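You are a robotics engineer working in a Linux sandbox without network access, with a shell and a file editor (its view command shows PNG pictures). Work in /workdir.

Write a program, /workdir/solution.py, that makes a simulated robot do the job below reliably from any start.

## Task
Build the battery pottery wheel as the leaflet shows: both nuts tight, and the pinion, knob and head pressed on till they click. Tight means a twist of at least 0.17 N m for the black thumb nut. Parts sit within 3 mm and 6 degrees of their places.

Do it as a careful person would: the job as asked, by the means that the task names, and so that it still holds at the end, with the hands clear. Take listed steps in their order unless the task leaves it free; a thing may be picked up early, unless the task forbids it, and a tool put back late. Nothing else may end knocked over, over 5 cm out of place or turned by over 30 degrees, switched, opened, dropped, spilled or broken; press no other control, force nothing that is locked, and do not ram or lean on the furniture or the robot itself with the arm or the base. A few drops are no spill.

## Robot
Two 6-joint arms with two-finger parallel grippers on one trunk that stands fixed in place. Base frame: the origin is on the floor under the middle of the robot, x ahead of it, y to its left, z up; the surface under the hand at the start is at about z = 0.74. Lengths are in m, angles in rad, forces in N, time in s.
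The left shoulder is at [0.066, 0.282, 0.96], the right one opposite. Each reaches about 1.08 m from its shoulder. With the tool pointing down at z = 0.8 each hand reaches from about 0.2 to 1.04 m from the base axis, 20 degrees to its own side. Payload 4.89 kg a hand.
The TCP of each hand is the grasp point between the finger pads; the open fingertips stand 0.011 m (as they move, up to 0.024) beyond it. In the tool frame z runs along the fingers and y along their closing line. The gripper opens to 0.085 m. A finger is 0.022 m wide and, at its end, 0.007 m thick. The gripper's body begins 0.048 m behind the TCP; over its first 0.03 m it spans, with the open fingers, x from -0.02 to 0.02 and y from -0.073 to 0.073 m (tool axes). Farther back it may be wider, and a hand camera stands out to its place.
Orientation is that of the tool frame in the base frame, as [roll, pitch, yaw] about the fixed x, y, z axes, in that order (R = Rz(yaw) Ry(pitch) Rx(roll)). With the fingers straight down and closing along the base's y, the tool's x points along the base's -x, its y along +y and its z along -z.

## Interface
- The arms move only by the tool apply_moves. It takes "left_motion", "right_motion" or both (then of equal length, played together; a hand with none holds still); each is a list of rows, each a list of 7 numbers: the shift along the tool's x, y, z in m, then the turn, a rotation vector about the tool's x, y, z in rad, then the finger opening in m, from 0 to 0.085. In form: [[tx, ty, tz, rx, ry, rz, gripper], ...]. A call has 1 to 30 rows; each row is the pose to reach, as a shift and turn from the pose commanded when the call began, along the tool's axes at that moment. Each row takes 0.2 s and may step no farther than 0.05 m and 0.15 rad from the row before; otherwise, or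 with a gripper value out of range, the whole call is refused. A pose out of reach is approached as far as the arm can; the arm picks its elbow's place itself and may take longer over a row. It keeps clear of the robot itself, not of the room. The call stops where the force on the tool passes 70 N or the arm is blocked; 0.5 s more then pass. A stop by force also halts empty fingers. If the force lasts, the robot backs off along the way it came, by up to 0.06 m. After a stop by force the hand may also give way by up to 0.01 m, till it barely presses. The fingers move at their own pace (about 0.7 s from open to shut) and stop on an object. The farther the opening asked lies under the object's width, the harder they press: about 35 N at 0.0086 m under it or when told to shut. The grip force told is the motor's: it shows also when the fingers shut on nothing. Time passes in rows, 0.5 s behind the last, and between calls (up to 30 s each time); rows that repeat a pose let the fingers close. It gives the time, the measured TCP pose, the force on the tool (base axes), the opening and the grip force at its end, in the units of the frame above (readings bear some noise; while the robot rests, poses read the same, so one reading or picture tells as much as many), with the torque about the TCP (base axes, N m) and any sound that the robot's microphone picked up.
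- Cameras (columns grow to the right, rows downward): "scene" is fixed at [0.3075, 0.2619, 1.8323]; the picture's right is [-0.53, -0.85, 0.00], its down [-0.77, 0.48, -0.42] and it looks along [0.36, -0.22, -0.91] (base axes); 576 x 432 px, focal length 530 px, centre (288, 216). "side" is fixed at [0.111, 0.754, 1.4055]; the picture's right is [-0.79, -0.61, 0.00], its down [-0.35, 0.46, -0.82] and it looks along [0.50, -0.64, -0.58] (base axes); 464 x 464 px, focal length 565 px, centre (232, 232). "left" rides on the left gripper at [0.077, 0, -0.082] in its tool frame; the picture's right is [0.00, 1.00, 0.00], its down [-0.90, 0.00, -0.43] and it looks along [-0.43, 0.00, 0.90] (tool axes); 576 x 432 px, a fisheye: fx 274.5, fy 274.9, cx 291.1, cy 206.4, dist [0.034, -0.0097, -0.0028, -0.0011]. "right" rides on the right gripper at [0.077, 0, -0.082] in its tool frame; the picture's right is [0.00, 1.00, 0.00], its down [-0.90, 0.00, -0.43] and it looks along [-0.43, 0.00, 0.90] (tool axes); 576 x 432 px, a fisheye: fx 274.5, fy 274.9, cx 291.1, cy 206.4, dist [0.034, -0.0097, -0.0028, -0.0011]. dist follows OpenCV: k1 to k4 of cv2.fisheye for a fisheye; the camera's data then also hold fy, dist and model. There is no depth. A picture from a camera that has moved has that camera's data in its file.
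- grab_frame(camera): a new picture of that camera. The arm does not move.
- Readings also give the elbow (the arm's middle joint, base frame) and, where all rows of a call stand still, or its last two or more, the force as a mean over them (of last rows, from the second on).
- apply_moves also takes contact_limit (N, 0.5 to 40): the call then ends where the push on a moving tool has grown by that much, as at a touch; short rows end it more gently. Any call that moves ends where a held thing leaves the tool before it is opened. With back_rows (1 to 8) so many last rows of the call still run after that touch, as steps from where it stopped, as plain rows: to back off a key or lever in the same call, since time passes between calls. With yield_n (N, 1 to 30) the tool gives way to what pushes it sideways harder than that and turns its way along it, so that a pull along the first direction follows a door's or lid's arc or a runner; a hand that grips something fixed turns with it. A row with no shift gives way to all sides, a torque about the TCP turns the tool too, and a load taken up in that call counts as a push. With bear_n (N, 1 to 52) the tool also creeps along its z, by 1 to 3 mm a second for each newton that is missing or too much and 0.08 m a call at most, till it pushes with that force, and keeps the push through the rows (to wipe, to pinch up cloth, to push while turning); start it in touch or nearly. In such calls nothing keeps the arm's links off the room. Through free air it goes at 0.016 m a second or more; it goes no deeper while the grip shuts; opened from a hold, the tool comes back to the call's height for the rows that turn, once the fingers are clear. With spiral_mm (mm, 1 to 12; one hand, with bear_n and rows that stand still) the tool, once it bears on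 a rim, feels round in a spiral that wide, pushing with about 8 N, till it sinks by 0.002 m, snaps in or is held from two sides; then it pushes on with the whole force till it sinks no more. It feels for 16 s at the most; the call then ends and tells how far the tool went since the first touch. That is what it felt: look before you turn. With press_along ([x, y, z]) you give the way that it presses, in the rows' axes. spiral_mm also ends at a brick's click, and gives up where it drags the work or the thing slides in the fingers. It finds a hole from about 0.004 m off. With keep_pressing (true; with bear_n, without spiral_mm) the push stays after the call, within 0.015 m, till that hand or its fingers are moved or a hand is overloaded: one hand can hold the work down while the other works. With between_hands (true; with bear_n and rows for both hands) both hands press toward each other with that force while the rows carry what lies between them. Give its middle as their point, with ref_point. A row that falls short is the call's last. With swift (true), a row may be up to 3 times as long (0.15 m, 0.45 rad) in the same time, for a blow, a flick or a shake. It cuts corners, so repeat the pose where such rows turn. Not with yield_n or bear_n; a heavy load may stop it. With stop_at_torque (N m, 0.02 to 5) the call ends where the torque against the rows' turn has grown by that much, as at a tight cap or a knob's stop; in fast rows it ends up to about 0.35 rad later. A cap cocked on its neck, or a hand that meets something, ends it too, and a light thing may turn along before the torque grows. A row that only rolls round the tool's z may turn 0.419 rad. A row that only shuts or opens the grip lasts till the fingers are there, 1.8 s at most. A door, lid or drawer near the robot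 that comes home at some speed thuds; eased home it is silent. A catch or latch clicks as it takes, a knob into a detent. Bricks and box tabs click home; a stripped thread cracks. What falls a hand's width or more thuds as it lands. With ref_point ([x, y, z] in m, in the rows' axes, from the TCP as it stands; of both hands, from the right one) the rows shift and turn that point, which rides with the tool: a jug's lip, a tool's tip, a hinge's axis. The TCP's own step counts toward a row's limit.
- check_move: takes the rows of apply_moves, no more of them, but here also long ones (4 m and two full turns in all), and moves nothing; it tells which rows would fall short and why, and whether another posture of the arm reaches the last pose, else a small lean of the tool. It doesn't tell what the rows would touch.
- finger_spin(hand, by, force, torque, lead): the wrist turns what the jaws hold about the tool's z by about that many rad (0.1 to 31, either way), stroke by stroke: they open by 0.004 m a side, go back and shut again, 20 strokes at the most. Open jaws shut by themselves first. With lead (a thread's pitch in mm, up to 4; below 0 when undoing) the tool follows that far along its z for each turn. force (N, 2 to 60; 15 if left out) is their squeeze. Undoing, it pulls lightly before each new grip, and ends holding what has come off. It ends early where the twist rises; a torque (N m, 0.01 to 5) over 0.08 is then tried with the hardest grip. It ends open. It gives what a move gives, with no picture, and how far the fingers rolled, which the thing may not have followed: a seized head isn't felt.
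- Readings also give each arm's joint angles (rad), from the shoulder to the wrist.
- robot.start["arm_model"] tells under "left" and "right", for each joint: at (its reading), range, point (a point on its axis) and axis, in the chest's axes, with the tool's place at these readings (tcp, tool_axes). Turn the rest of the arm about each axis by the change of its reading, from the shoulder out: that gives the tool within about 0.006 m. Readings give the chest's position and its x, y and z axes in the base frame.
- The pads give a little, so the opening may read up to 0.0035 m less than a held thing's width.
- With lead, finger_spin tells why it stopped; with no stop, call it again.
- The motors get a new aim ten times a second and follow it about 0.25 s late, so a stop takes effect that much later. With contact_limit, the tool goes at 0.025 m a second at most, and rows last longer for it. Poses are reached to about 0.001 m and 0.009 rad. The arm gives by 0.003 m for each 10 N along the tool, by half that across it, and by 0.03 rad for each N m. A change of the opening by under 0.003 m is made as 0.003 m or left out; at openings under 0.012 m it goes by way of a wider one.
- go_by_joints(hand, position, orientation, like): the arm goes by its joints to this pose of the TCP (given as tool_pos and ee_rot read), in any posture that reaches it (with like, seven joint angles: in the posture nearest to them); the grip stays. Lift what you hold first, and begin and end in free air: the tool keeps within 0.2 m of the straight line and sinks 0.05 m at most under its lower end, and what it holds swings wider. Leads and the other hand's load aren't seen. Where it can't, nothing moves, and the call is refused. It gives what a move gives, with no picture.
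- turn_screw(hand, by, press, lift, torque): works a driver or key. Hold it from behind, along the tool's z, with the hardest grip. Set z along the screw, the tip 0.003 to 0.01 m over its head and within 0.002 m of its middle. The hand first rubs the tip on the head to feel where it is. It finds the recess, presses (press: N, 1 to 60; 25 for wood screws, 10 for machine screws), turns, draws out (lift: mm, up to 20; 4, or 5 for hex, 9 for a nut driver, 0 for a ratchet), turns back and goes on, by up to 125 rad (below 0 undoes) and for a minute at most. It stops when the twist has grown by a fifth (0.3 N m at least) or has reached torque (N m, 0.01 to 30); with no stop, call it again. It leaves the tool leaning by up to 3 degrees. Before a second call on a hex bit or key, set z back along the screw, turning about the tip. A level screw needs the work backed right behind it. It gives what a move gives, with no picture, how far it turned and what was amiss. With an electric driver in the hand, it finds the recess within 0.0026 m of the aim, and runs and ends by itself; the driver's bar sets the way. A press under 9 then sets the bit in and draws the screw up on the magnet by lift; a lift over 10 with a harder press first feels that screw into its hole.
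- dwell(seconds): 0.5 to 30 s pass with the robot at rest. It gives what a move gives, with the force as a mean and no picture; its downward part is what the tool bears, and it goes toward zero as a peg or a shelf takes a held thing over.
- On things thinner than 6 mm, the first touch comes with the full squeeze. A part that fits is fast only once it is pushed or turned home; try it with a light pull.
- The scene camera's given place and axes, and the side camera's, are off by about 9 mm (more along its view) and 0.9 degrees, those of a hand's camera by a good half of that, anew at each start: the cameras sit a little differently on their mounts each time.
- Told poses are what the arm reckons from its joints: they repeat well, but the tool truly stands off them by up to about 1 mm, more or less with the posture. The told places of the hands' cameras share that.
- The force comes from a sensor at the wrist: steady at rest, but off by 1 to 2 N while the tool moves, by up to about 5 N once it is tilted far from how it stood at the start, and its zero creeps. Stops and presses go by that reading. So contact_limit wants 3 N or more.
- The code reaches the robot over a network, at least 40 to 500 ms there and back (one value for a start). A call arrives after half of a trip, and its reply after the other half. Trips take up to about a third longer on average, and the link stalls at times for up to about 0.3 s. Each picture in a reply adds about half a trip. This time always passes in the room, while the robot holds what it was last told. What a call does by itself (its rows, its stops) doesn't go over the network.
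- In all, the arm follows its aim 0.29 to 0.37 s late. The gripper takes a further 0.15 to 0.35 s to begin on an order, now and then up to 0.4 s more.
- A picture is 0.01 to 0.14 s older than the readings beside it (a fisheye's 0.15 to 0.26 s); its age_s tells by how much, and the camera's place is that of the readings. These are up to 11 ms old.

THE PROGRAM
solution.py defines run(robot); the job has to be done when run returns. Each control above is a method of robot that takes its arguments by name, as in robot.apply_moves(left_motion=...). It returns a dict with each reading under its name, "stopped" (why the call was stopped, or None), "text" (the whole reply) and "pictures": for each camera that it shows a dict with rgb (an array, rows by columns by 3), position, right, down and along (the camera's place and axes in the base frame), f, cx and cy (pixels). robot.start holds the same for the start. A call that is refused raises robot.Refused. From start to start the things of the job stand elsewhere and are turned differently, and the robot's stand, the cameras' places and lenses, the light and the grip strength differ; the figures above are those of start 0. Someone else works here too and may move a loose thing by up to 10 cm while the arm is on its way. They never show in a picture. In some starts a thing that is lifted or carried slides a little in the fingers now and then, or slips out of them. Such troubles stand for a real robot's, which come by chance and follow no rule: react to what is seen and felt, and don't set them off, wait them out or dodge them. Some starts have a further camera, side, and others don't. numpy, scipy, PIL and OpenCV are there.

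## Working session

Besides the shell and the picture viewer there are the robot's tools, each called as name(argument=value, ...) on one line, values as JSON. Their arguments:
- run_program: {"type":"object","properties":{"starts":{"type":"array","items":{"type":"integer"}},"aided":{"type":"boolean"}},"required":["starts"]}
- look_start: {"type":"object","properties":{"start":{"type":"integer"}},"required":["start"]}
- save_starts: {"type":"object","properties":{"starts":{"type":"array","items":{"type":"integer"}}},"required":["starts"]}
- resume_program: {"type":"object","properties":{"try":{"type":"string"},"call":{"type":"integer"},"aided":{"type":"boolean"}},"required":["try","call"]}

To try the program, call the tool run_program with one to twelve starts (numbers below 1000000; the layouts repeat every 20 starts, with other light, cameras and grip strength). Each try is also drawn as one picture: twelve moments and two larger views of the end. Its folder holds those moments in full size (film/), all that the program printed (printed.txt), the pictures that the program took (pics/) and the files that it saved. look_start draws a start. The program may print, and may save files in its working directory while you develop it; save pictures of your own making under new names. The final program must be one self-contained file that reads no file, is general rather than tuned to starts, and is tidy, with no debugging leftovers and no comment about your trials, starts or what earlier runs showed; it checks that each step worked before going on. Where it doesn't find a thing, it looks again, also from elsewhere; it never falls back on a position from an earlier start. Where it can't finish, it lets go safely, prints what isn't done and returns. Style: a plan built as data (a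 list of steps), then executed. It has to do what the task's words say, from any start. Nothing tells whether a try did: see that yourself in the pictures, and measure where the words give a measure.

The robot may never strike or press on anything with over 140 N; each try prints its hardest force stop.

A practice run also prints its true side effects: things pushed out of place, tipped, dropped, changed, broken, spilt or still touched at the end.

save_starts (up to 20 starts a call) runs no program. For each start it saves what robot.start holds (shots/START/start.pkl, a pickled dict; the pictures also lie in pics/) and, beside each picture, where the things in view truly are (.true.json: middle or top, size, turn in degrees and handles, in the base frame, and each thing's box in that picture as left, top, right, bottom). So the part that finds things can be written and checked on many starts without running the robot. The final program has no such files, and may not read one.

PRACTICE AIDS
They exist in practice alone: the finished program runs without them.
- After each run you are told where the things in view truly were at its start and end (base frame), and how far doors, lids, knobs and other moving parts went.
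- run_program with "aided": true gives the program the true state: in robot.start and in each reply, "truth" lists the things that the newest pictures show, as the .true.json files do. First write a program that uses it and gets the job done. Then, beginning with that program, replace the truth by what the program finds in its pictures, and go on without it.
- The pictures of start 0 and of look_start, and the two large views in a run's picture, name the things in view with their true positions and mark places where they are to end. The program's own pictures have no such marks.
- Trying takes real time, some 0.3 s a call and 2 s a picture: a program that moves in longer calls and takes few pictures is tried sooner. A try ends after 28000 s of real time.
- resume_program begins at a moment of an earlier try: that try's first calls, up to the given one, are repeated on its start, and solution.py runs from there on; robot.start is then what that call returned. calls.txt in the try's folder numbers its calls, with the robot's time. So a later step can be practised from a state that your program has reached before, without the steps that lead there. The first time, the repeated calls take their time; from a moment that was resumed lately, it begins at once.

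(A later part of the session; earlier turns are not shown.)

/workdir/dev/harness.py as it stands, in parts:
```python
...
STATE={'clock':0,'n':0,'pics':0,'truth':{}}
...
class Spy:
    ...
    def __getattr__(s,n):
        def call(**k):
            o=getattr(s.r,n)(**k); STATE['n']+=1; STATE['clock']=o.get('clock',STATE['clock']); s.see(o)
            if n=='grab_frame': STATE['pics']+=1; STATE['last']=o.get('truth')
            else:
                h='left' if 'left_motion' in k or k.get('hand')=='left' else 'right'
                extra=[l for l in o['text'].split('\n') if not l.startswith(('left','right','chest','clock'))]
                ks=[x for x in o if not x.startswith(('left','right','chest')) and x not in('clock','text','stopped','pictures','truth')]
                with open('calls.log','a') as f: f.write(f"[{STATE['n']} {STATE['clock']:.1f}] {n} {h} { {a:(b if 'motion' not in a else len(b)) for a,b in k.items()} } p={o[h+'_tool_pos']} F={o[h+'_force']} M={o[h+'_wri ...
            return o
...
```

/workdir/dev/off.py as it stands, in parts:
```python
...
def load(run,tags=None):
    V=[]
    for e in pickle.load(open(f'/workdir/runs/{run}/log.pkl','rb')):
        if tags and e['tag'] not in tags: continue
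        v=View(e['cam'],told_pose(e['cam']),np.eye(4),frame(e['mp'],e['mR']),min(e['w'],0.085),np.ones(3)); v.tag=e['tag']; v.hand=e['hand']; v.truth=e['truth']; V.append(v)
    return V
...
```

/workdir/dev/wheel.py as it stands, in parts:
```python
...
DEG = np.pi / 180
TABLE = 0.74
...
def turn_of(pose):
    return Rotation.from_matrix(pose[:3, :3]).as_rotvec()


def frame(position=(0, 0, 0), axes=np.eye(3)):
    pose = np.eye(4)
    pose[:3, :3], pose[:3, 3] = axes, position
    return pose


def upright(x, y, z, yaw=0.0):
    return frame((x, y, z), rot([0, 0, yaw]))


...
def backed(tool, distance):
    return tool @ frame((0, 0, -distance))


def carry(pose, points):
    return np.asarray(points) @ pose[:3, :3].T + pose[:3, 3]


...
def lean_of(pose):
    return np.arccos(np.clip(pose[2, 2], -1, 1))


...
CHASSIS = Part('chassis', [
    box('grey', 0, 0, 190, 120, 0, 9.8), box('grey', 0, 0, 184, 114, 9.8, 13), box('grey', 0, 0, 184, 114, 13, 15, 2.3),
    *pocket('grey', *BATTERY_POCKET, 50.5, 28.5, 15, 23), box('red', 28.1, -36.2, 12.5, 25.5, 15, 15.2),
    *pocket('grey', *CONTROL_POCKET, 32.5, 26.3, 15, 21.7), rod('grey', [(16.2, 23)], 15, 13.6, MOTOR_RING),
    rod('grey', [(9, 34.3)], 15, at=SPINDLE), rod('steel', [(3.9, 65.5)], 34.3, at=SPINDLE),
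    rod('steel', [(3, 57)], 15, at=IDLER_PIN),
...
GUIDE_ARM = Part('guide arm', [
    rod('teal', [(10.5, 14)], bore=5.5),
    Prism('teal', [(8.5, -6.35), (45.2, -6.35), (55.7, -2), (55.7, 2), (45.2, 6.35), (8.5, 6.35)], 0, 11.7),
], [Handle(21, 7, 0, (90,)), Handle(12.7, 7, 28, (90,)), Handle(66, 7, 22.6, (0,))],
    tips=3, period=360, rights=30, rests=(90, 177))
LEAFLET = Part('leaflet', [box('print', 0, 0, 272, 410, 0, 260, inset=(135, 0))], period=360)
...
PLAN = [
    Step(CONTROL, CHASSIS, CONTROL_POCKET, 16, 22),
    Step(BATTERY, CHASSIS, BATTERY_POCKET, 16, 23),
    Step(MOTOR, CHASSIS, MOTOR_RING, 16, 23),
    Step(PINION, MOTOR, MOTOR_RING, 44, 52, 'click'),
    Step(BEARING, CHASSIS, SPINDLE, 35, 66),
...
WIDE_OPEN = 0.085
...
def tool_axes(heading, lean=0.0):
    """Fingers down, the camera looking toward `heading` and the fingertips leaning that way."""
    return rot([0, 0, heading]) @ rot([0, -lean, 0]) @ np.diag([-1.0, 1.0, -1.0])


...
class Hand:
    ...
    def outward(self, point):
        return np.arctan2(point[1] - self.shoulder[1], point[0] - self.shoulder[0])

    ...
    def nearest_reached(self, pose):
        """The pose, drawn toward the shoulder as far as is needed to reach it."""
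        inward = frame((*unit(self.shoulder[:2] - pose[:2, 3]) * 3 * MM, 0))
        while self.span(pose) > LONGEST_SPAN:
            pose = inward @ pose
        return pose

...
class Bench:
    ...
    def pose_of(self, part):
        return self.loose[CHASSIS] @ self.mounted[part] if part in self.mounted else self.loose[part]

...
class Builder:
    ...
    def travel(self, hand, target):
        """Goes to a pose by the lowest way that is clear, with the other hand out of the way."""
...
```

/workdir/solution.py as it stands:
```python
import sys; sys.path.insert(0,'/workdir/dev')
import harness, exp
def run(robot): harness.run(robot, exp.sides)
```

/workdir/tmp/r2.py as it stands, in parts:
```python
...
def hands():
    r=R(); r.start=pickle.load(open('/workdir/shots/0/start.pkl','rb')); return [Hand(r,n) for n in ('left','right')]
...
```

run_program(starts=[0,1,2,3], aided=true)

```text
start 0: the program ran to its end; ended at 0 s after 1 calls; force stops 0; side effects: none; picture: runs/029_start0/film.png
truly, at the start (base frame, m): wheel chassis middle [0.569, 0.11, 0.776], turned 97.0 degrees; battery pack middle [0.738, 0.106, 0.749], turned 12.0 degrees; blue speed control middle [0.623, 0.287, 0.77], turned -102.0 degrees; motor middle [0.7, 0.2, 0.758], turned -8.0 degrees; black spacer sleeve middle [0.476, 0.27, 0.754], turned -172.0 degrees; brass thrust bearing middle [0.606, -0.035, 0.744], turned -60.0 degrees; yellow idler gear middle [0.532, -0.098, 0.748], turned -154.0 degrees; spindle gear middle [0.624, -0.174, 0.763], turned 170.0 degrees; green wheel cover middle [0.7, 0.445, 0.775], turned -10.0 degrees; purple slip pan middle [0.786, -0.339, 0.753], turned 98.0 degrees; teal guide post middle [0.704, 0.044, 0.771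], turned -4.0 degrees; teal guide arm middle [0.542, -0.349, 0.747], turned 35.0 degrees; red pinion middle [0.648, -0.088, 0.748], turned -59.0 degrees; black thumb nut middle [0.456, -0.251, 0.746], turned 171.0 degrees; black thumb nut middle [0.582, -0.251, 0.746], turned -81.0 degrees; white speed knob middle [0.556, 0.301, 0.748], turned 132.0 degrees
truly, at the end (base frame, m): wheel chassis middle [0.569, 0.11, 0.776], turned 97.0 degrees; battery pack middle [0.738, 0.106, 0.749], turned 12.0 degrees; blue speed control middle [0.623, 0.287, 0.77], turned -102.0 degrees; motor middle [0.7, 0.2, 0.758], turned -8.0 degrees; black spacer sleeve middle [0.476, 0.27, 0.754], turned -172.0 degrees; brass thrust bearing middle [0.606, -0.035, 0.744], turned -60.0 degrees; yellow idler gear middle [0.532, -0.098, 0.748], turned -154.0 degrees; spindle gear middle [0.624, -0.174, 0.763], turned 170.0 degrees; green wheel cover middle [0.7, 0.445, 0.775], turned -10.0 degrees; purple slip pan middle [0.786, -0.339, 0.753], turned 98.0 degrees; teal guide post middle [0.704, 0.044, 0.771], turned -4.0 degrees; teal guide arm middle [0.542, -0.349, 0.747], turned 35.0 degrees; red pinion middle [0.648, -0.088, 0.748], turned -59.0 degrees; black thumb nut middle [0.456, -0.251, 0.746], turned 171.0 degrees; black thumb nut middle [0.582, -0.251, 0.746], turned -81.0 degrees; white speed knob middle [0.556, 0.301, 0.748], turned 132.0 degrees
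EXC KeyError('right_tool_pos') (35, 'call')
sim 0 real 0 cpu 0 pics 0

start 1: the program ran to its end; ended at 0 s after 1 calls; force stops 0; side effects: none; picture: runs/029_start1/film.png
truly, at the start (base frame, m): wheel chassis middle [0.74, 0.15, 0.776], turned -90.0 degrees; battery pack middle [0.614, 0.419, 0.749], turned -106.0 degrees; blue speed control middle [0.763, 0.336, 0.77], turned 162.0 degrees; motor middle [0.678, 0.345, 0.758], turned -60.0 degrees; black spacer sleeve middle [0.674, 0.007, 0.754], turned -136.0 degrees; brass thrust bearing middle [0.612, 0.161, 0.744], turned -2.0 degrees; yellow idler gear middle [0.655, -0.076, 0.748], turned -29.0 degrees; spindle gear middle [0.78, -0.313, 0.763], turned 21.0 degrees; green wheel cover middle [0.967, 0.499, 0.775], turned -176.0 degrees; purple slip pan middle [0.947, -0.186, 0.753], turned -9.0 degrees; teal guide post middle [0.572, 0.3, 0.771], turned 89.0 degrees; teal guide arm middle [0.852, -0.091, 0.747], turned -112.0 degrees; red pinion middle [0.899, 0.129, 0.748], turned 91.0 degrees; black thumb nut middle [0.728, -0.063, 0.746], turned -162.0 degrees; black thumb nut middle [0.627, 0.04, 0.746], turned -53.0 degrees; white speed knob middle [0.748, 0.282, 0.748], turned -84.0 degrees
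truly, at the end (base frame, m): wheel chassis middle [0.74, 0.15, 0.776], turned -90.0 degrees; battery pack middle [0.614, 0.419, 0.749], turned -106.0 degrees; blue speed control middle [0.763, 0.336, 0.77], turned 162.0 degrees; motor middle [0.678, 0.345, 0.758], turned -60.0 degrees; black spacer sleeve middle [0.674, 0.007, 0.754], turned -136.0 degrees; brass thrust bearing middle [0.612, 0.161, 0.744], turned -2.0 degrees; yellow idler gear middle [0.655, -0.076, 0.748], turned -29.0 degrees; spindle gear middle [0.78, -0.313, 0.763], turned 21.0 degrees; green wheel cover middle [0.967, 0.499, 0.775], turned -176.0 degrees; purple slip pan middle [0.947, -0.186, 0.753], turned -9.0 degrees; teal guide post middle [0.572, 0.3, 0.771], turned 89.0 degrees; teal guide arm middle [0.852, -0.091, 0.747], turned -112.0 degrees; red pinion middle [0.899, 0.129, 0.748], turned 91.0 degrees; black thumb nut middle [0.728, -0.063, 0.746], turned -162.0 degrees; black thumb nut middle [0.627, 0.04, 0.746], turned -53.0 degrees; white speed knob middle [0.748, 0.282, 0.748], turned -84.0 degrees
EXC KeyError('right_tool_pos') (35, 'call')
sim 0 real 0 cpu 0 pics 0

start 2: the program ran to its end; ended at 0 s after 1 calls; force stops 0; side effects: none; picture: runs/029_start2/film.png
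truly, at the start (base frame, m): wheel chassis middle [0.69, -0.05, 0.776], turned -90.0 degrees; battery pack middle [0.57, 0.302, 0.749], turned -169.0 degrees; blue speed control middle [0.524, 0.215, 0.77], turned -146.0 degrees; motor middle [0.813, 0.027, 0.758], turned -63.0 degrees; black spacer sleeve middle [0.752, -0.181, 0.754], turned 29.0 degrees; brass thrust bearing middle [0.553, -0.396, 0.744], turned -86.0 degrees; yellow idler gear middle [0.536, -0.135, 0.748], turned 121.0 degrees; spindle gear middle [0.828, -0.134, 0.763], turned -50.0 degrees; green wheel cover middle [0.759, 0.195, 0.775], turned -97.0 degrees; purple slip pan middle [0.884, -0.392, 0.753], turned 90.0 degrees; teal guide post middle [0.816, -0.196, 0.771], turned 94.0 degrees; teal guide arm middle [0.738, -0.371, 0.747], turned -107.0 degrees; red pinion middle [0.597, 0.17, 0.748], turned -107.0 degrees; black thumb nut middle [0.785, -0.267, 0.746], turned 83.0 degrees; black thumb nut middle [0.588, -0.35, 0.746], turned 79.0 degrees; white speed knob middle [0.725, 0.379, 0.748], turned -42.0 degrees
truly, at the end (base frame, m): wheel chassis middle [0.69, -0.05, 0.776], turned -90.0 degrees; battery pack middle [0.57, 0.302, 0.749], turned -169.0 degrees; blue speed control middle [0.524, 0.215, 0.77], turned -146.0 degrees; motor middle [0.813, 0.027, 0.758], turned -63.0 degrees; black spacer sleeve middle [0.752, -0.181, 0.754], turned 29.0 degrees; brass thrust bearing middle [0.553, -0.396, 0.744], turned -86.0 degrees; yellow idler gear middle [0.536, -0.135, 0.748], turned 121.0 degrees; spindle gear middle [0.828, -0.134, 0.763], turned -50.0 degrees; green wheel cover middle [0.759, 0.195, 0.775], turned -97.0 degrees; purple slip pan middle [0.884, -0.392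, 0.753], turned 90.0 degrees; teal guide post middle [0.816, -0.196, 0.771], turned 94.0 degrees; teal guide arm middle [0.738, -0.371, 0.747], turned -107.0 degrees; red pinion middle [0.597, 0.17, 0.748], turned -107.0 degrees; black thumb nut middle [0.785, -0.267, 0.746], turned 83.0 degrees; black thumb nut middle [0.588, -0.35, 0.746], turned 79.0 degrees; white speed knob middle [0.725, 0.379, 0.748], turned -42.0 degrees
EXC KeyError('right_tool_pos') (35, 'call')
sim 0 real 0 cpu 0 pics 0

start 3: the program ran to its end; ended at 1 s after 1 calls; force stops 0; side effects: none; picture: runs/029_start3/film.png
truly, at the start (base frame, m): wheel chassis middle [0.725, 0.042, 0.776], turned -93.0 degrees; battery pack middle [0.678, 0.383, 0.749], turned -9.0 degrees; blue speed control middle [0.608, 0.236, 0.77], turned 95.0 degrees; motor middle [0.763, 0.197, 0.758], turned 106.0 degrees; black spacer sleeve middle [0.655, 0.193, 0.754], turned -89.0 degrees; brass thrust bearing middle [0.874, 0.099, 0.744], turned 80.0 degrees; yellow idler gear middle [0.535, -0.045, 0.748], turned 92.0 degrees; spindle gear middle [0.688, -0.255, 0.763], turned -123.0 degrees; green wheel cover middle [0.855, 0.409, 0.775], turned 43.0 degrees; purple slip pan middle [0.802, -0.271, 0.753], turned 86.0 degrees; teal guide post middle [0.562, -0.346, 0.771], turned 97.0 degrees; teal guide arm middle [0.56, -0.131, 0.747], turned -8.0 degrees; red pinion middle [0.552, 0.311, 0.748], turned -135.0 degrees; black thumb nut middle [0.623, -0.246, 0.746], turned -5.0 degrees; black thumb nut middle [0.618, -0.071, 0.746], turned 149.0 degrees; white speed knob middle [0.522, 0.072, 0.748], turned 152.0 degrees
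truly, at the end (base frame, m): wheel chassis middle [0.725, 0.042, 0.776], turned -93.0 degrees; battery pack middle [0.678, 0.383, 0.749], turned -9.0 degrees; blue speed control middle [0.608, 0.236, 0.77], turned 95.0 degrees; motor middle [0.763, 0.197, 0.758], turned 106.0 degrees; black spacer sleeve middle [0.655, 0.193, 0.754], turned -89.0 degrees; brass thrust bearing middle [0.874, 0.099, 0.744], turned 80.0 degrees; yellow idler gear middle [0.535, -0.045, 0.748], turned 92.0 degrees; spindle gear middle [0.688, -0.255, 0.763], turned -123.0 degrees; green wheel cover middle [0.855, 0.409, 0.775], turned 43.0 degrees; purple slip pan middle [0.802, -0.271, 0.753], turned 86.0 degrees; teal guide post middle [0.562, -0.346, 0.771], turned 97.0 degrees; teal guide arm middle [0.56, -0.131, 0.747], turned -8.0 degrees; red pinion middle [0.552, 0.311, 0.748], turned -135.0 degrees; black thumb nut middle [0.623, -0.246, 0.746], turned -5.0 degrees; black thumb nut middle [0.618, -0.071, 0.746], turned 149.0 degrees; white speed knob middle [0.522, 0.072, 0.748], turned 152.0 degrees
EXC KeyError('left_tool_pos') (35, 'call')
sim 0 real 1 cpu 0 pics 0
```

```bash
cd /workdir; python - <<'E'
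import sys; sys.path.insert(0,'tmp'); from ed import sub
sub('/workdir/dev/harness.py',"            o=getattr(s.r,n)(**k); STATE['n']+=1;","            o=getattr(s.r,n)(**k); STATE['n']+=1\n            if n=='check_move': return o\n           ")
E
sed -n 25,36p dev/harness.py | cut -c1-150; python -c "import sys; sys.path.insert(0,'dev'); import harness"
```

```text
    def see(s,o):
        for t in o.get('truth') or []: STATE['truth'][t['name'] if 'nut' not in t['name'] else (round(t['centre'][0],2),round(t['centre'][1],2))]=t
    def __getattr__(s,n):
        def call(**k):
            o=getattr(s.r,n)(**k); STATE['n']+=1
            if n=='check_move': return o
            STATE['clock']=o.get('clock',STATE['clock']); s.see(o)
            if n=='grab_frame': STATE['pics']+=1; STATE['last']=o.get('truth')
            else:
                h='left' if 'left_motion' in k or k.get('hand')=='left' else 'right'
                extra=[l for l in o['text'].split('\n') if not l.startswith(('left','right','chest','clock'))]
                ks=[x for x in o if not x.startswith(('left','right','chest')) and x not in('clock','text','stopped','pictures','truth')]
```

run_program(starts=[0,1,2,3], aided=true)

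```text
start 0: the program ran to its end; ended at 550 s after 366 calls; force stops 0; side effects: none; picture: runs/030_start0/film.png
truly, at the start (base frame, m): wheel chassis middle [0.569, 0.11, 0.776], turned 97.0 degrees; battery pack middle [0.738, 0.106, 0.749], turned 12.0 degrees; blue speed control middle [0.623, 0.287, 0.77], turned -102.0 degrees; motor middle [0.7, 0.2, 0.758], turned -8.0 degrees; black spacer sleeve middle [0.476, 0.27, 0.754], turned -172.0 degrees; brass thrust bearing middle [0.606, -0.035, 0.744], turned -60.0 degrees; yellow idler gear middle [0.532, -0.098, 0.748], turned -154.0 degrees; spindle gear middle [0.624, -0.174, 0.763], turned 170.0 degrees; green wheel cover middle [0.7, 0.445, 0.775], turned -10.0 degrees; purple slip pan middle [0.786, -0.339, 0.753], turned 98.0 degrees; teal guide post middle [0.704, 0.044, 0.771], turned -4.0 degrees; teal guide arm middle [0.542, -0.349, 0.747], turned 35.0 degrees; red pinion middle [0.648, -0.088, 0.748], turned -59.0 degrees; black thumb nut middle [0.456, -0.251, 0.746], turned 171.0 degrees; black thumb nut middle [0.582, -0.251, 0.746], turned -81.0 degrees; white speed knob middle [0.556, 0.301, 0.748], turned 132.0 degrees
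truly, at the end (base frame, m): wheel chassis middle [0.569, 0.11, 0.776], turned 97.0 degrees; battery pack middle [0.738, 0.106, 0.749], turned 12.0 degrees; blue speed control middle [0.623, 0.287, 0.77], turned -102.0 degrees; motor middle [0.7, 0.2, 0.758], turned -8.0 degrees; black spacer sleeve middle [0.476, 0.27, 0.754], turned -172.0 degrees; brass thrust bearing middle [0.606, -0.035, 0.744], turned -60.0 degrees; yellow idler gear middle [0.532, -0.098, 0.748], turned -154.0 degrees; spindle gear middle [0.624, -0.174, 0.763], turned 170.0 degrees; green wheel cover middle [0.7, 0.445, 0.775], turned -10.0 degrees; purple slip pan middle [0.786, -0.339, 0.753], turned 98.0 degrees; teal guide post middle [0.704, 0.044, 0.771], turned -4.0 degrees; teal guide arm middle [0.542, -0.349, 0.747], turned 35.0 degrees; red pinion middle [0.648, -0.088, 0.748], turned -59.0 degrees; black thumb nut middle [0.456, -0.251, 0.746], turned 171.0 degrees; black thumb nut middle [0.582, -0.251, 0.746], turned -81.0 degrees; white speed knob middle [0.556, 0.301, 0.748], turned 132.0 degrees
done 23
sim 549.7 real 475 cpu 4 pics 0

start 1: the program ran to its end; ended at 597 s after 374 calls; force stops 0; side effects: none; picture: runs/030_start1/film.png
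truly, at the start (base frame, m): wheel chassis middle [0.74, 0.15, 0.776], turned -90.0 degrees; battery pack middle [0.614, 0.419, 0.749], turned -106.0 degrees; blue speed control middle [0.763, 0.336, 0.77], turned 162.0 degrees; motor middle [0.678, 0.345, 0.758], turned -60.0 degrees; black spacer sleeve middle [0.674, 0.007, 0.754], turned -136.0 degrees; brass thrust bearing middle [0.612, 0.161, 0.744], turned -2.0 degrees; yellow idler gear middle [0.655, -0.076, 0.748], turned -29.0 degrees; spindle gear middle [0.78, -0.313, 0.763], turned 21.0 degrees; green wheel cover middle [0.967, 0.499, 0.775], turned -176.0 degrees; purple slip pan middle [0.947, -0.186, 0.753], turned -9.0 degrees; teal guide post middle [0.572, 0.3, 0.771], turned 89.0 degrees; teal guide arm middle [0.852, -0.091, 0.747], turned -112.0 degrees; red pinion middle [0.899, 0.129, 0.748], turned 91.0 degrees; black thumb nut middle [0.728, -0.063, 0.746], turned -162.0 degrees; black thumb nut middle [0.627, 0.04, 0.746], turned -53.0 degrees; white speed knob middle [0.748, 0.282, 0.748], turned -84.0 degrees
truly, at the end (base frame, m): wheel chassis middle [0.74, 0.15, 0.776], turned -90.0 degrees; battery pack middle [0.614, 0.419, 0.749], turned -106.0 degrees; blue speed control middle [0.763, 0.336, 0.77], turned 162.0 degrees; motor middle [0.678, 0.345, 0.758], turned -60.0 degrees; black spacer sleeve middle [0.674, 0.007, 0.754], turned -136.0 degrees; brass thrust bearing middle [0.612, 0.161, 0.744], turned -2.0 degrees; yellow idler gear middle [0.655, -0.076, 0.748], turned -29.0 degrees; spindle gear middle [0.78, -0.313, 0.763], turned 21.0 degrees; green wheel cover middle [0.967, 0.499, 0.775], turned -176.0 degrees; purple slip pan middle [0.947, -0.186, 0.753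], turned -9.0 degrees; teal guide post middle [0.572, 0.3, 0.771], turned 89.0 degrees; teal guide arm middle [0.852, -0.091, 0.747], turned -112.0 degrees; red pinion middle [0.899, 0.129, 0.748], turned 91.0 degrees; black thumb nut middle [0.728, -0.063, 0.746], turned -162.0 degrees; black thumb nut middle [0.627, 0.04, 0.746], turned -53.0 degrees; white speed knob middle [0.748, 0.282, 0.748], turned -84.0 degrees
done 23
sim 596.4 real 510 cpu 5 pics 0

start 2: the program ran to its end; ended at 424 s after 335 calls; force stops 0; side effects: none; picture: runs/030_start2/film.png
truly, at the start (base frame, m): wheel chassis middle [0.69, -0.05, 0.776], turned -90.0 degrees; battery pack middle [0.57, 0.302, 0.749], turned -169.0 degrees; blue speed control middle [0.524, 0.215, 0.77], turned -146.0 degrees; motor middle [0.813, 0.027, 0.758], turned -63.0 degrees; black spacer sleeve middle [0.752, -0.181, 0.754], turned 29.0 degrees; brass thrust bearing middle [0.553, -0.396, 0.744], turned -86.0 degrees; yellow idler gear middle [0.536, -0.135, 0.748], turned 121.0 degrees; spindle gear middle [0.828, -0.134, 0.763], turned -50.0 degrees; green wheel cover middle [0.759, 0.195, 0.775], turned -97.0 degrees; purple slip pan middle [0.884, -0.392, 0.753], turned 90.0 degrees; teal guide post middle [0.816, -0.196, 0.771], turned 94.0 degrees; teal guide arm middle [0.738, -0.371, 0.747], turned -107.0 degrees; red pinion middle [0.597, 0.17, 0.748], turned -107.0 degrees; black thumb nut middle [0.785, -0.267, 0.746], turned 83.0 degrees; black thumb nut middle [0.588, -0.35, 0.746], turned 79.0 degrees; white speed knob middle [0.725, 0.379, 0.748], turned -42.0 degrees
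truly, at the end (base frame, m): wheel chassis middle [0.69, -0.05, 0.776], turned -90.0 degrees; battery pack middle [0.57, 0.302, 0.749], turned -169.0 degrees; blue speed control middle [0.524, 0.215, 0.77], turned -146.0 degrees; motor middle [0.813, 0.027, 0.758], turned -63.0 degrees; black spacer sleeve middle [0.752, -0.181, 0.754], turned 29.0 degrees; brass thrust bearing middle [0.553, -0.396, 0.744], turned -86.0 degrees; yellow idler gear middle [0.536, -0.135, 0.748], turned 121.0 degrees; spindle gear middle [0.828, -0.134, 0.763], turned -50.0 degrees; green wheel cover middle [0.759, 0.195, 0.775], turned -97.0 degrees; purple slip pan middle [0.884, -0.392, 0.753], turned 90.0 degrees; teal guide post middle [0.816, -0.196, 0.771], turned 94.0 degrees; teal guide arm middle [0.738, -0.371, 0.747], turned -107.0 degrees; red pinion middle [0.597, 0.17, 0.748], turned -107.0 degrees; black thumb nut middle [0.785, -0.267, 0.746], turned 83.0 degrees; black thumb nut middle [0.588, -0.35, 0.746], turned 79.0 degrees; white speed knob middle [0.725, 0.379, 0.748], turned -42.0 degrees
odd 10 right -70 55
done 22
sim 424.0 real 382 cpu 4 pics 0

start 3: the program ran to its end; ended at 543 s after 328 calls; force stops 0; side effects: none; picture: runs/030_start3/film.png
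truly, at the start (base frame, m): wheel chassis middle [0.725, 0.042, 0.776], turned -93.0 degrees; battery pack middle [0.678, 0.383, 0.749], turned -9.0 degrees; blue speed control middle [0.608, 0.236, 0.77], turned 95.0 degrees; motor middle [0.763, 0.197, 0.758], turned 106.0 degrees; black spacer sleeve middle [0.655, 0.193, 0.754], turned -89.0 degrees; brass thrust bearing middle [0.874, 0.099, 0.744], turned 80.0 degrees; yellow idler gear middle [0.535, -0.045, 0.748], turned 92.0 degrees; spindle gear middle [0.688, -0.255, 0.763], turned -123.0 degrees; green wheel cover middle [0.855, 0.409, 0.775], turned 43.0 degrees; purple slip pan middle [0.802, -0.271, 0.753], turned 86.0 degrees; teal guide post middle [0.562, -0.346, 0.771], turned 97.0 degrees; teal guide arm middle [0.56, -0.131, 0.747], turned -8.0 degrees; red pinion middle [0.552, 0.311, 0.748], turned -135.0 degrees; black thumb nut middle [0.623, -0.246, 0.746], turned -5.0 degrees; black thumb nut middle [0.618, -0.071, 0.746], turned 149.0 degrees; white speed knob middle [0.522, 0.072, 0.748], turned 152.0 degrees
truly, at the end (base frame, m): wheel chassis middle [0.725, 0.042, 0.776], turned -93.0 degrees; battery pack middle [0.678, 0.383, 0.749], turned -9.0 degrees; blue speed control middle [0.608, 0.236, 0.77], turned 95.0 degrees; motor middle [0.763, 0.197, 0.758], turned 106.0 degrees; black spacer sleeve middle [0.655, 0.193, 0.754], turned -89.0 degrees; brass thrust bearing middle [0.874, 0.099, 0.744], turned 80.0 degrees; yellow idler gear middle [0.535, -0.045, 0.748], turned 92.0 degrees; spindle gear middle [0.688, -0.255, 0.763], turned -123.0 degrees; green wheel cover middle [0.855, 0.409, 0.775], turned 43.0 degrees; purple slip pan middle [0.802, -0.271, 0.753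], turned 86.0 degrees; teal guide post middle [0.562, -0.346, 0.771], turned 97.0 degrees; teal guide arm middle [0.56, -0.131, 0.747], turned -8.0 degrees; red pinion middle [0.552, 0.311, 0.748], turned -135.0 degrees; black thumb nut middle [0.623, -0.246, 0.746], turned -5.0 degrees; black thumb nut middle [0.618, -0.071, 0.746], turned 149.0 degrees; white speed knob middle [0.522, 0.072, 0.748], turned 152.0 degrees
odd 4 left -70 55
odd 10 right -70 62
done 22
sim 543.0 real 459 cpu 4 pics 0
```

```bash
cd /workdir; grep -h -B6 -A2 ODD runs/030_*/sides.txt | cut -c1-420; grep -h -A14 "^3 left -70 62" runs/030_*/sides.txt
```

```text
    1 0.029 1.4 [-0.19  0.08  0.    2.48  2.76  0.62 -1.32] 0.01 None  
    2 0.029 1.2 [-0.32 -0.13  0.    2.47  2.37  0.61 -1.55] 0.01 None  
    18 0.085 4.4 [ 0.27  0.06  0.    1.67  1.74  1.57 -1.74] 0.0 None  
10 right -70 55
    18 0.085 4.4 [-0.8  -0.37  0.    2.23  1.87  1.57 -0.8 ] 0.0 None  
    22 0.029 23.7 [0.94 0.86 0.   0.71 1.24 2.01 2.24] 0.01 None  
   ODD 5 0.029 2.1 [1.01 1.25 0.   0.06 0.59 2.27 2.51] None the arm fell short right hand would fall short: row 5 (row 5: joint 3 at its end (1 is at the shoulder); short by 0.028 m and 0.0 rad; no clear posture reaches the last pose from here; it does with the tool turned by [0.489, 0.175, 0.0] rad about the base axes) clock: 249.1
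left_tool_pos: [0.3803, 0.5598, 1.0]
left_ee_rot: [3.14, 0.0, -3.142]
--
    2 0.029 1.9 [ 0.22  0.55  0.    1.85  3.3   1.16 -0.32] 0.0 None  
    22 0.085 6.0 [0.4  0.83 0.   0.56 1.39 1.57 1.04] 0.0 None  
    2 0.085 2.0 [0.41 0.88 0.   0.47 1.35 1.58 1.32] 0.01 None  
4 left -70 55
    18 0.085 5.1 [-0.81 -0.37  0.    2.24  1.87  1.57 -0.81] 0.0 None  
    22 0.029 102.4 [-0.03  0.85  0.    0.7   1.15  1.19 -2.44] 0.01 None  
   ODD 5 0.029 2.6 [-0.09  1.28  0.    0.02  0.48  0.99 -2.66] None the arm fell short left hand would fall short: row 5 (row 5: joint 3 at its end (1 is at the shoulder); short by 0.011 m and 0.0 rad; no clear posture reaches the last pose from here; it does with the tool turned by [0.07, -0.209, 0.157] rad about the base axes) clock: 108.8
left_tool_pos: [0.786, 0.2158, 0.977]
left_ee_rot: [3.14, 0.958, 0.817]
--
    1 0.029 2.1 [-0.24  0.13  0.    2.52  2.83  0.5  -1.37] 0.02 None  
    2 0.029 2.0 [-0.39 -0.09  0.    2.52  2.33  0.49 -1.68] 0.02 None  
    19 0.085 5.4 [ 0.27  0.06  0.    1.67  1.74  1.57 -1.74] 0.0 None  
10 right -70 62
    18 0.085 5.3 [-0.81 -0.36  0.    2.23  1.87  1.57 -0.81] 0.0 None  
    22 0.029 30.6 [0.95 0.83 0.   0.75 1.26 2.01 2.25] 0.0 None  
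   ODD 7 0.029 2.9 [1.03 1.27 0.   0.05 0.46 2.32 2.62] None the arm fell short right hand would fall short: row 6, 7 (row 6: joint 3 at its end (1 is at the shoulder); short by 0.018 m and 0.0 rad; no clear posture reaches the last pose from here; it does with the tool turned by [0.401, -0.035, 0.332] rad about the base axes) clock: 309.6
left_tool_pos: [0.3804, 0.5606, 0.9993]
left_ee_rot: [-3.138, 0.004, 3.14]
3 left -70 62
    22 0.029 5.2 [0.45 0.76 0.   0.68 1.44 1.57 1.19] 0.0 None  
    12 0.029 3.2 [0.71 0.85 0.   1.2  2.27 2.64 1.33] 0.01 None  
    2 0.029 1.1 [0.65 0.9  0.   1.21 2.43 2.62 1.21] 0.0 None  
    1 0.019 1.4 [0.65 0.9  0.   1.21 2.44 2.62 1.21] 0.0 None  
    1 0.029 1.4 [0.65 0.9  0.   1.21 2.44 2.62 1.21] 0.0 None  
    2 0.029 1.1 [0.71 0.85 0.   1.2  2.27 2.64 1.33] 0.01 None  
    22 0.085 5.2 [ 0.4   0.76  0.    0.67  1.44  1.57 -0.1 ] 0.01 None  
    11 0.085 3.0 [ 0.35  0.77  0.    0.66  1.43  1.57 -1.66] 0.01 None  
4 left 70 62
    22 0.029 5.2 [0.28 0.24 0.   1.77 2.64 1.81 0.31] 0.01 None  
    7 0.029 2.2 [0.32 0.55 0.   2.02 3.62 1.95 0.22] 0.01 None  
    2 0.029 1.1 [0.28 0.66 0.   1.91 3.62 1.92 0.2 ] 0.0 None  
    1 0.019 1.4 [0.28 0.66 0.   1.91 3.62 1.92 0.2 ] 0.01 None  
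    1 0.029 1.3 [0.28 0.66 0.   1.91 3.62 1.92 0.2 ] 0.01 None  
```

```bash
cd /workdir; cat >> dev/exp.py <<'E'
def probe(robot):
    s=robot.start; print(s.get('text','')[:900])
    b=Builder(robot); bench=b.bench; h=b.hands[0]; b.hands[1].pose=b.hands[1].rest
    bench.loose[CHASSIS]=upright(.725,.042,TABLE,-93*DEG); bench.loose[LEAFLET]=upright(1.08,0,TABLE,0)
    for st in PLAN: bench.mounted[st.part]=st.seat
    def play(poses,orig=h.play,**o):
        for f in range(0,len(poses),22):
            batch=poses[f:f+22]
            rows=[[*map(float,(*s[:3,3],*turn_of(s),h.opening))] for s in inv(h.pose)@np.array(batch)]
            print(robot.check_move(left_motion=rows)['text'][:500]); c=h.reply['clock']
            st=orig(batch,**o); print(len(batch),st,h.reply['clock']-c,h.reply['left_joint angles'],h.reply['left_tool_pos'],h.reply['left_force'])
            if st: return st
    h.play=play; h.opening=WIDE_OPEN; pt=carry(bench.pose_of(GUIDE_ARM),GUIDE_ARM.middle)
    b.travel(h,h.nearest_reached(backed(frame(pt,tool_axes(h.outward(pt)-85*DEG)),0.12)))
E
sed -i 's/exp.sides/exp.probe/' solution.py
```

```text
(no output)
```

resume_program(try="028_start63", call=324, aided=true)

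```text
start 63: the program ran to its end; ended at 924 s after 2 calls; force stops 1, the hardest at 358 N; side effects: pw pan is still touched; pw post is still touched; pw arm is still touched; picture: runs/031_start63/film.png
truly, at the start (base frame, m): wheel chassis middle [0.725, 0.042, 0.776], turned -93.0 degrees; battery pack middle [0.678, 0.383, 0.749], turned -9.0 degrees; blue speed control middle [0.608, 0.236, 0.77], turned 95.0 degrees; motor middle [0.763, 0.197, 0.758], turned 106.0 degrees; black spacer sleeve middle [0.655, 0.193, 0.754], turned -89.0 degrees; brass thrust bearing middle [0.874, 0.099, 0.744], turned 80.0 degrees; yellow idler gear middle [0.535, -0.045, 0.748], turned 92.0 degrees; spindle gear middle [0.688, -0.255, 0.763], turned -123.0 degrees; green wheel cover middle [0.855, 0.409, 0.775], turned 43.0 degrees; purple slip pan middle [0.802, -0.271, 0.753], turned 86.0 degrees; teal guide post middle [0.562, -0.346, 0.771], turned 97.0 degrees; teal guide arm middle [0.56, -0.131, 0.747], turned -8.0 degrees; red pinion middle [0.552, 0.311, 0.748], turned -135.0 degrees; black thumb nut middle [0.623, -0.246, 0.746], turned -5.0 degrees; black thumb nut middle [0.618, -0.071, 0.746], turned 149.0 degrees; white speed knob middle [0.522, 0.072, 0.748], turned 152.0 degrees
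truly, at the end (base frame, m): wheel chassis middle [0.728, 0.04, 0.776], turned -90.0 degrees; battery pack middle [0.691, 0.03, 0.765], turned -90.0 degrees; blue speed control middle [0.698, -0.022, 0.786], turned 89.0 degrees; motor middle [0.752, 0.012, 0.774], turned 17.0 degrees; black spacer sleeve middle [0.745, 0.038, 0.77], turned -134.0 degrees; brass thrust bearing middle [0.728, 0.075, 0.779], turned 3.0 degrees; yellow idler gear middle [0.745, 0.038, 0.792], turned 54.0 degrees; spindle gear middle [0.728, 0.074, 0.807], turned -91.0 degrees; green wheel cover middle [0.728, 0.039, 0.786], turned -90.0 degrees; purple slip pan middle [0.729, 0.074, 0.818], turned 116.0 degrees; teal guide post middle [0.762, 0.005, 0.837], turned -163.0 degrees; teal guide arm middle [0.759, 0.029, 0.856], turned 97.0 degrees; red pinion middle [0.752, 0.012, 0.792], turned 168.0 degrees; black thumb nut middle [0.772, -0.041, 0.811], turned -8.0 degrees; black thumb nut middle [0.683, 0.12, 0.811], turned 151.0 degrees; white speed knob middle [0.698, -0.022, 0.816], turned 166.0 degrees
clock: 918.6
left_tool_pos: [0.7086, -0.0408, 0.8643]
left_ee_rot: [-3.133, 1.084, -2.389]
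left_force: [1.3, 0.4, 0.3]
left_wrist_torque: [-0.03, -0.02, 0.17]
left_gripper_width: 0.0288
left_finger_force: 0.0
left_joint angles: [0.717, 0.993, 0.0, 1.218, 2.417, 2.642, 1.342]
left_elbow: [0.324, 0.181, 1.1919]
right_tool_pos: [0.3803, -0.5599, 0.9984]
right_ee_rot: [3.138, -0.006, 3.142]
right_force: [-0.1, -0.2, 0.0]
right_wrist_torque: [0.03, -0.05, -0.02]
right_gripper_width: 0.0852
right_finger_force: 0.0
right_joint angles: [-0.805, -0.36, 0.0, 2.232, 1.866, 1.573, -0.803]
right_elbow: [-0.039, -0.3071, 1.358]
left joints allow a turn about the tool's z of: [4.363, -1.571]
chest position: [0.0001, 0.0001, 0.9599]
chest axes: [[1.0, 0.0, 0.0], [0.0, 1.0, 0.0], [0.0, 0.0, 1.0]]
every row is in reach
22 stopped in row 6 (left hand): the force on the tool passed its limit at 358 N (the readings are from after the stop); the commanded pose is now the measured one 3.3999999999999773 [0.693, 0.965, 0.0, 1.112, 2.347, 2.726, 1.405] [0.7406, -0.0324, 0.9463] [44.1, 13.4, -68.2]
EXC Trouble('the left hand did not get where it was sent: stopped in row 6 (left hand): the force on the tool passed its limit at 358 N (the readings are from after the stop); the commanded pose is now the measured one') (1067, 'go')
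sim 922.0 real 4 cpu 0 pics 0
```

```bash
cd /workdir; cat >> dev/exp.py <<'E'
def probe2(chunk,opening=WIDE_OPEN,n=14,**opt):
  def body(robot):
    from arm import Arm
    import pickle
    A=Arm(pickle.load(open('/workdir/shots/3/start.pkl','rb')),'left')
    b=Builder(robot); bench=b.bench; h=b.hands[0]; b.hands[1].pose=b.hands[1].rest
    bench.loose[CHASSIS]=upright(.725,.042,TABLE,-93*DEG); bench.loose[LEAFLET]=upright(1.08,0,TABLE,0)
    for st in PLAN: bench.mounted[st.part]=st.seat
    def play(poses,orig=h.play,**o):
        poses=poses[:n]
        for f in range(0,len(poses),chunk):
            batch=poses[f:f+chunk]; c=h.reply['clock']
            st=orig(batch,**opt); q=np.array(h.reply['left_joint angles'])[[0,1,3,4,5,6]]
            print(f,batch[-1][:3,3].round(3),round(float(lean_of(batch[-1])/DEG)),(st or '')[:70],round(h.reply['clock']-c,1),q,h.reply['left_tool_pos'],h.reply['left_force'],A.fk(q)[2][3:].round(2).tolist())
            if st: return st
    h.play=play; h.opening=opening; pt=carry(bench.pose_of(GUIDE_ARM),GUIDE_ARM.middle)
    b.travel(h,h.nearest_reached(backed(frame(pt,tool_axes(h.outward(pt)-85*DEG)),0.12)))
  return body
E
sed -i 's/exp.probe)/exp.probe2(1))/' solution.py
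```

```text
(no output)
```

resume_program(try="028_start63", call=324, aided=true)

```text
start 63: the program ran to its end; ended at 923 s after 1 calls; force stops 1, the hardest at 450 N; side effects: pressed on bench oak with the arm or base; picture: runs/032_start63/film.png
truly, at the start (base frame, m): wheel chassis middle [0.725, 0.042, 0.776], turned -93.0 degrees; battery pack middle [0.678, 0.383, 0.749], turned -9.0 degrees; blue speed control middle [0.608, 0.236, 0.77], turned 95.0 degrees; motor middle [0.763, 0.197, 0.758], turned 106.0 degrees; black spacer sleeve middle [0.655, 0.193, 0.754], turned -89.0 degrees; brass thrust bearing middle [0.874, 0.099, 0.744], turned 80.0 degrees; yellow idler gear middle [0.535, -0.045, 0.748], turned 92.0 degrees; spindle gear middle [0.688, -0.255, 0.763], turned -123.0 degrees; green wheel cover middle [0.855, 0.409, 0.775], turned 43.0 degrees; purple slip pan middle [0.802, -0.271, 0.753], turned 86.0 degrees; teal guide post middle [0.562, -0.346, 0.771], turned 97.0 degrees; teal guide arm middle [0.56, -0.131, 0.747], turned -8.0 degrees; red pinion middle [0.552, 0.311, 0.748], turned -135.0 degrees; black thumb nut middle [0.623, -0.246, 0.746], turned -5.0 degrees; black thumb nut middle [0.618, -0.071, 0.746], turned 149.0 degrees; white speed knob middle [0.522, 0.072, 0.748], turned 152.0 degrees
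truly, at the end (base frame, m): wheel chassis middle [0.789, 0.115, 0.776], turned -68.0 degrees; blue speed control middle [0.785, 0.046, 0.786], turned 112.0 degrees; green wheel cover middle [0.79, 0.115, 0.786], turned -68.0 degrees; purple slip pan middle [0.776, 0.146, 0.818], turned 139.0 degrees; teal guide post middle [0.84, -0.019, 0.768], turned -61.0 degrees; teal guide arm middle [0.837, -0.032, 0.75], turned 133.0 degrees; black thumb nut middle [0.861, 0.058, 0.811], turned 29.0 degrees; black thumb nut middle [0.717, 0.172, 0.811], turned 174.0 degrees; white speed knob middle [0.785, 0.046, 0.816], turned -166.0 degrees; orange throwing head middle [0.775, 0.147, 0.833], turned 99.0 degrees; battery pottery wheel leaflet middle [1.019, 0.045, 0.873], turned -87.0 degrees; kiln prop middle [0.54, -0.785, 0.759], turned -91.0 degrees; kiln prop middle [0.596, -0.785, 0.759], turned -89.0 degrees
0 [ 0.71 -0.04  0.9 ] 118 stopped in row 1 (left hand): the force on the tool passed its limit a 2.4 [0.69 1.35 0.78 2.27 3.02 1.78] [0.7782, -0.036, 0.8292] [280.7, -56.8, 225.9] [[0.63, -0.06, 0.84], [0.55, -0.16, 0.84], [0.69, -0.14, 0.84]]
EXC Trouble('the left hand did not get where it was sent: stopped in row 1 (left hand): the force on the tool passed its limit at 450 N (the readings are from after the stop); the commanded pose is now the measured one') (1067, 'go')
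sim 921.0 real 15 cpu 0 pics 0
```

```bash
cd /workdir; sed -i 's/exp.probe2(1))/exp.probe2(2,0.0286))/' solution.py; cat solution.py
```

```text
import sys; sys.path.insert(0,'/workdir/dev')
import harness, exp
def run(robot): harness.run(robot, exp.probe2(2,0.0286))
```

resume_program(try="028_start63", call=324, aided=true)

```text
start 63: the program ran to its end; ended at 927 s after 7 calls; force stops 0; side effects: none; picture: runs/033_start63/film.png
truly, at the start (base frame, m): wheel chassis middle [0.725, 0.042, 0.776], turned -93.0 degrees; battery pack middle [0.678, 0.383, 0.749], turned -9.0 degrees; blue speed control middle [0.608, 0.236, 0.77], turned 95.0 degrees; motor middle [0.763, 0.197, 0.758], turned 106.0 degrees; black spacer sleeve middle [0.655, 0.193, 0.754], turned -89.0 degrees; brass thrust bearing middle [0.874, 0.099, 0.744], turned 80.0 degrees; yellow idler gear middle [0.535, -0.045, 0.748], turned 92.0 degrees; spindle gear middle [0.688, -0.255, 0.763], turned -123.0 degrees; green wheel cover middle [0.855, 0.409, 0.775], turned 43.0 degrees; purple slip pan middle [0.802, -0.271, 0.753], turned 86.0 degrees; teal guide post middle [0.562, -0.346, 0.771], turned 97.0 degrees; teal guide arm middle [0.56, -0.131, 0.747], turned -8.0 degrees; red pinion middle [0.552, 0.311, 0.748], turned -135.0 degrees; black thumb nut middle [0.623, -0.246, 0.746], turned -5.0 degrees; black thumb nut middle [0.618, -0.071, 0.746], turned 149.0 degrees; white speed knob middle [0.522, 0.072, 0.748], turned 152.0 degrees
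truly, at the end (base frame, m): wheel chassis middle [0.725, 0.041, 0.776], turned -93.0 degrees; blue speed control middle [0.692, -0.02, 0.786], turned 87.0 degrees; green wheel cover middle [0.726, 0.04, 0.786], turned -93.0 degrees; purple slip pan middle [0.727, 0.076, 0.818], turned 113.0 degrees; teal guide post middle [0.758, 0.003, 0.836], turned -159.0 degrees; teal guide arm middle [0.749, 0.024, 0.857], turned 113.0 degrees; black thumb nut middle [0.766, -0.041, 0.811], turned -10.0 degrees; black thumb nut middle [0.684, 0.123, 0.811], turned 149.0 degrees; white speed knob middle [0.692, -0.02, 0.816], turned 164.0 degrees; orange throwing head middle [0.727, 0.076, 0.833], turned 75.0 degrees; battery pottery wheel leaflet middle [1.019, 0.045, 0.873], turned -87.0 degrees; kiln prop middle [0.54, -0.785, 0.759], turned -91.0 degrees; kiln prop middle [0.596, -0.785, 0.759], turned -89.0 degrees
0 [ 0.71 -0.04  0.94] 118  1.2 [0.72 0.89 1.2  2.3  2.64 1.34] [0.7089, -0.0409, 0.9392] [1.3, 0.4, 1.1] [[0.56, -0.03, 1.03], [0.48, -0.12, 1.03], [0.62, -0.13, 1.01]]
2 [ 0.71 -0.04  0.98] 118  1.1 [0.72 0.85 1.18 2.23 2.64 1.34] [0.7091, -0.0409, 0.9771] [1.3, 0.0, 0.5] [[0.56, -0.03, 1.07], [0.48, -0.12, 1.07], [0.62, -0.13, 1.04]]
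4 [ 0.71 -0.04  0.98] 133  1.2 [0.67 0.79 1.14 2.09 2.37 1.35] [0.7083, -0.0413, 0.9768] [1.5, 0.1, 0.0] [[0.58, 0.0, 1.13], [0.5, -0.1, 1.13], [0.63, -0.11, 1.07]]
6 [ 0.71 -0.04  0.98] 149  1.1 [0.6  0.75 1.08 1.96 2.1  1.32] [0.7084, -0.0408, 0.9778] [1.9, 0.4, 0.5] [[0.61, 0.04, 1.17], [0.54, -0.07, 1.17], [0.65, -0.09, 1.1]]
8 [ 0.71 -0.04  0.98] 164  1.2 [0.53 0.74 1.01 1.83 1.83 1.27] [0.7086, -0.0406, 0.9774] [1.1, 0.5, -0.5] [[0.64, 0.07, 1.2], [0.57, -0.04, 1.2], [0.68, -0.07, 1.11]]
10 [ 0.71 -0.04  0.98] 180  1.1 [0.45 0.76 0.93 1.7  1.57 1.2 ] [0.7081, -0.0411, 0.9774] [1.3, 0.1, -0.2] [[0.67, 0.12, 1.22], [0.62, 0.0, 1.22], [0.71, -0.04, 1.12]]
12 [ 0.71 -0.04  0.98] 180  1.2 [0.44 0.77 0.92 1.69 1.57 1.05] [0.7111, -0.0379, 0.9772] [0.6, 0.7, -0.4] [[0.68, 0.12, 1.22], [0.62, 0.01, 1.22], [0.71, -0.04, 1.12]]
sim 926.7 real 8 cpu 0 pics 0
```

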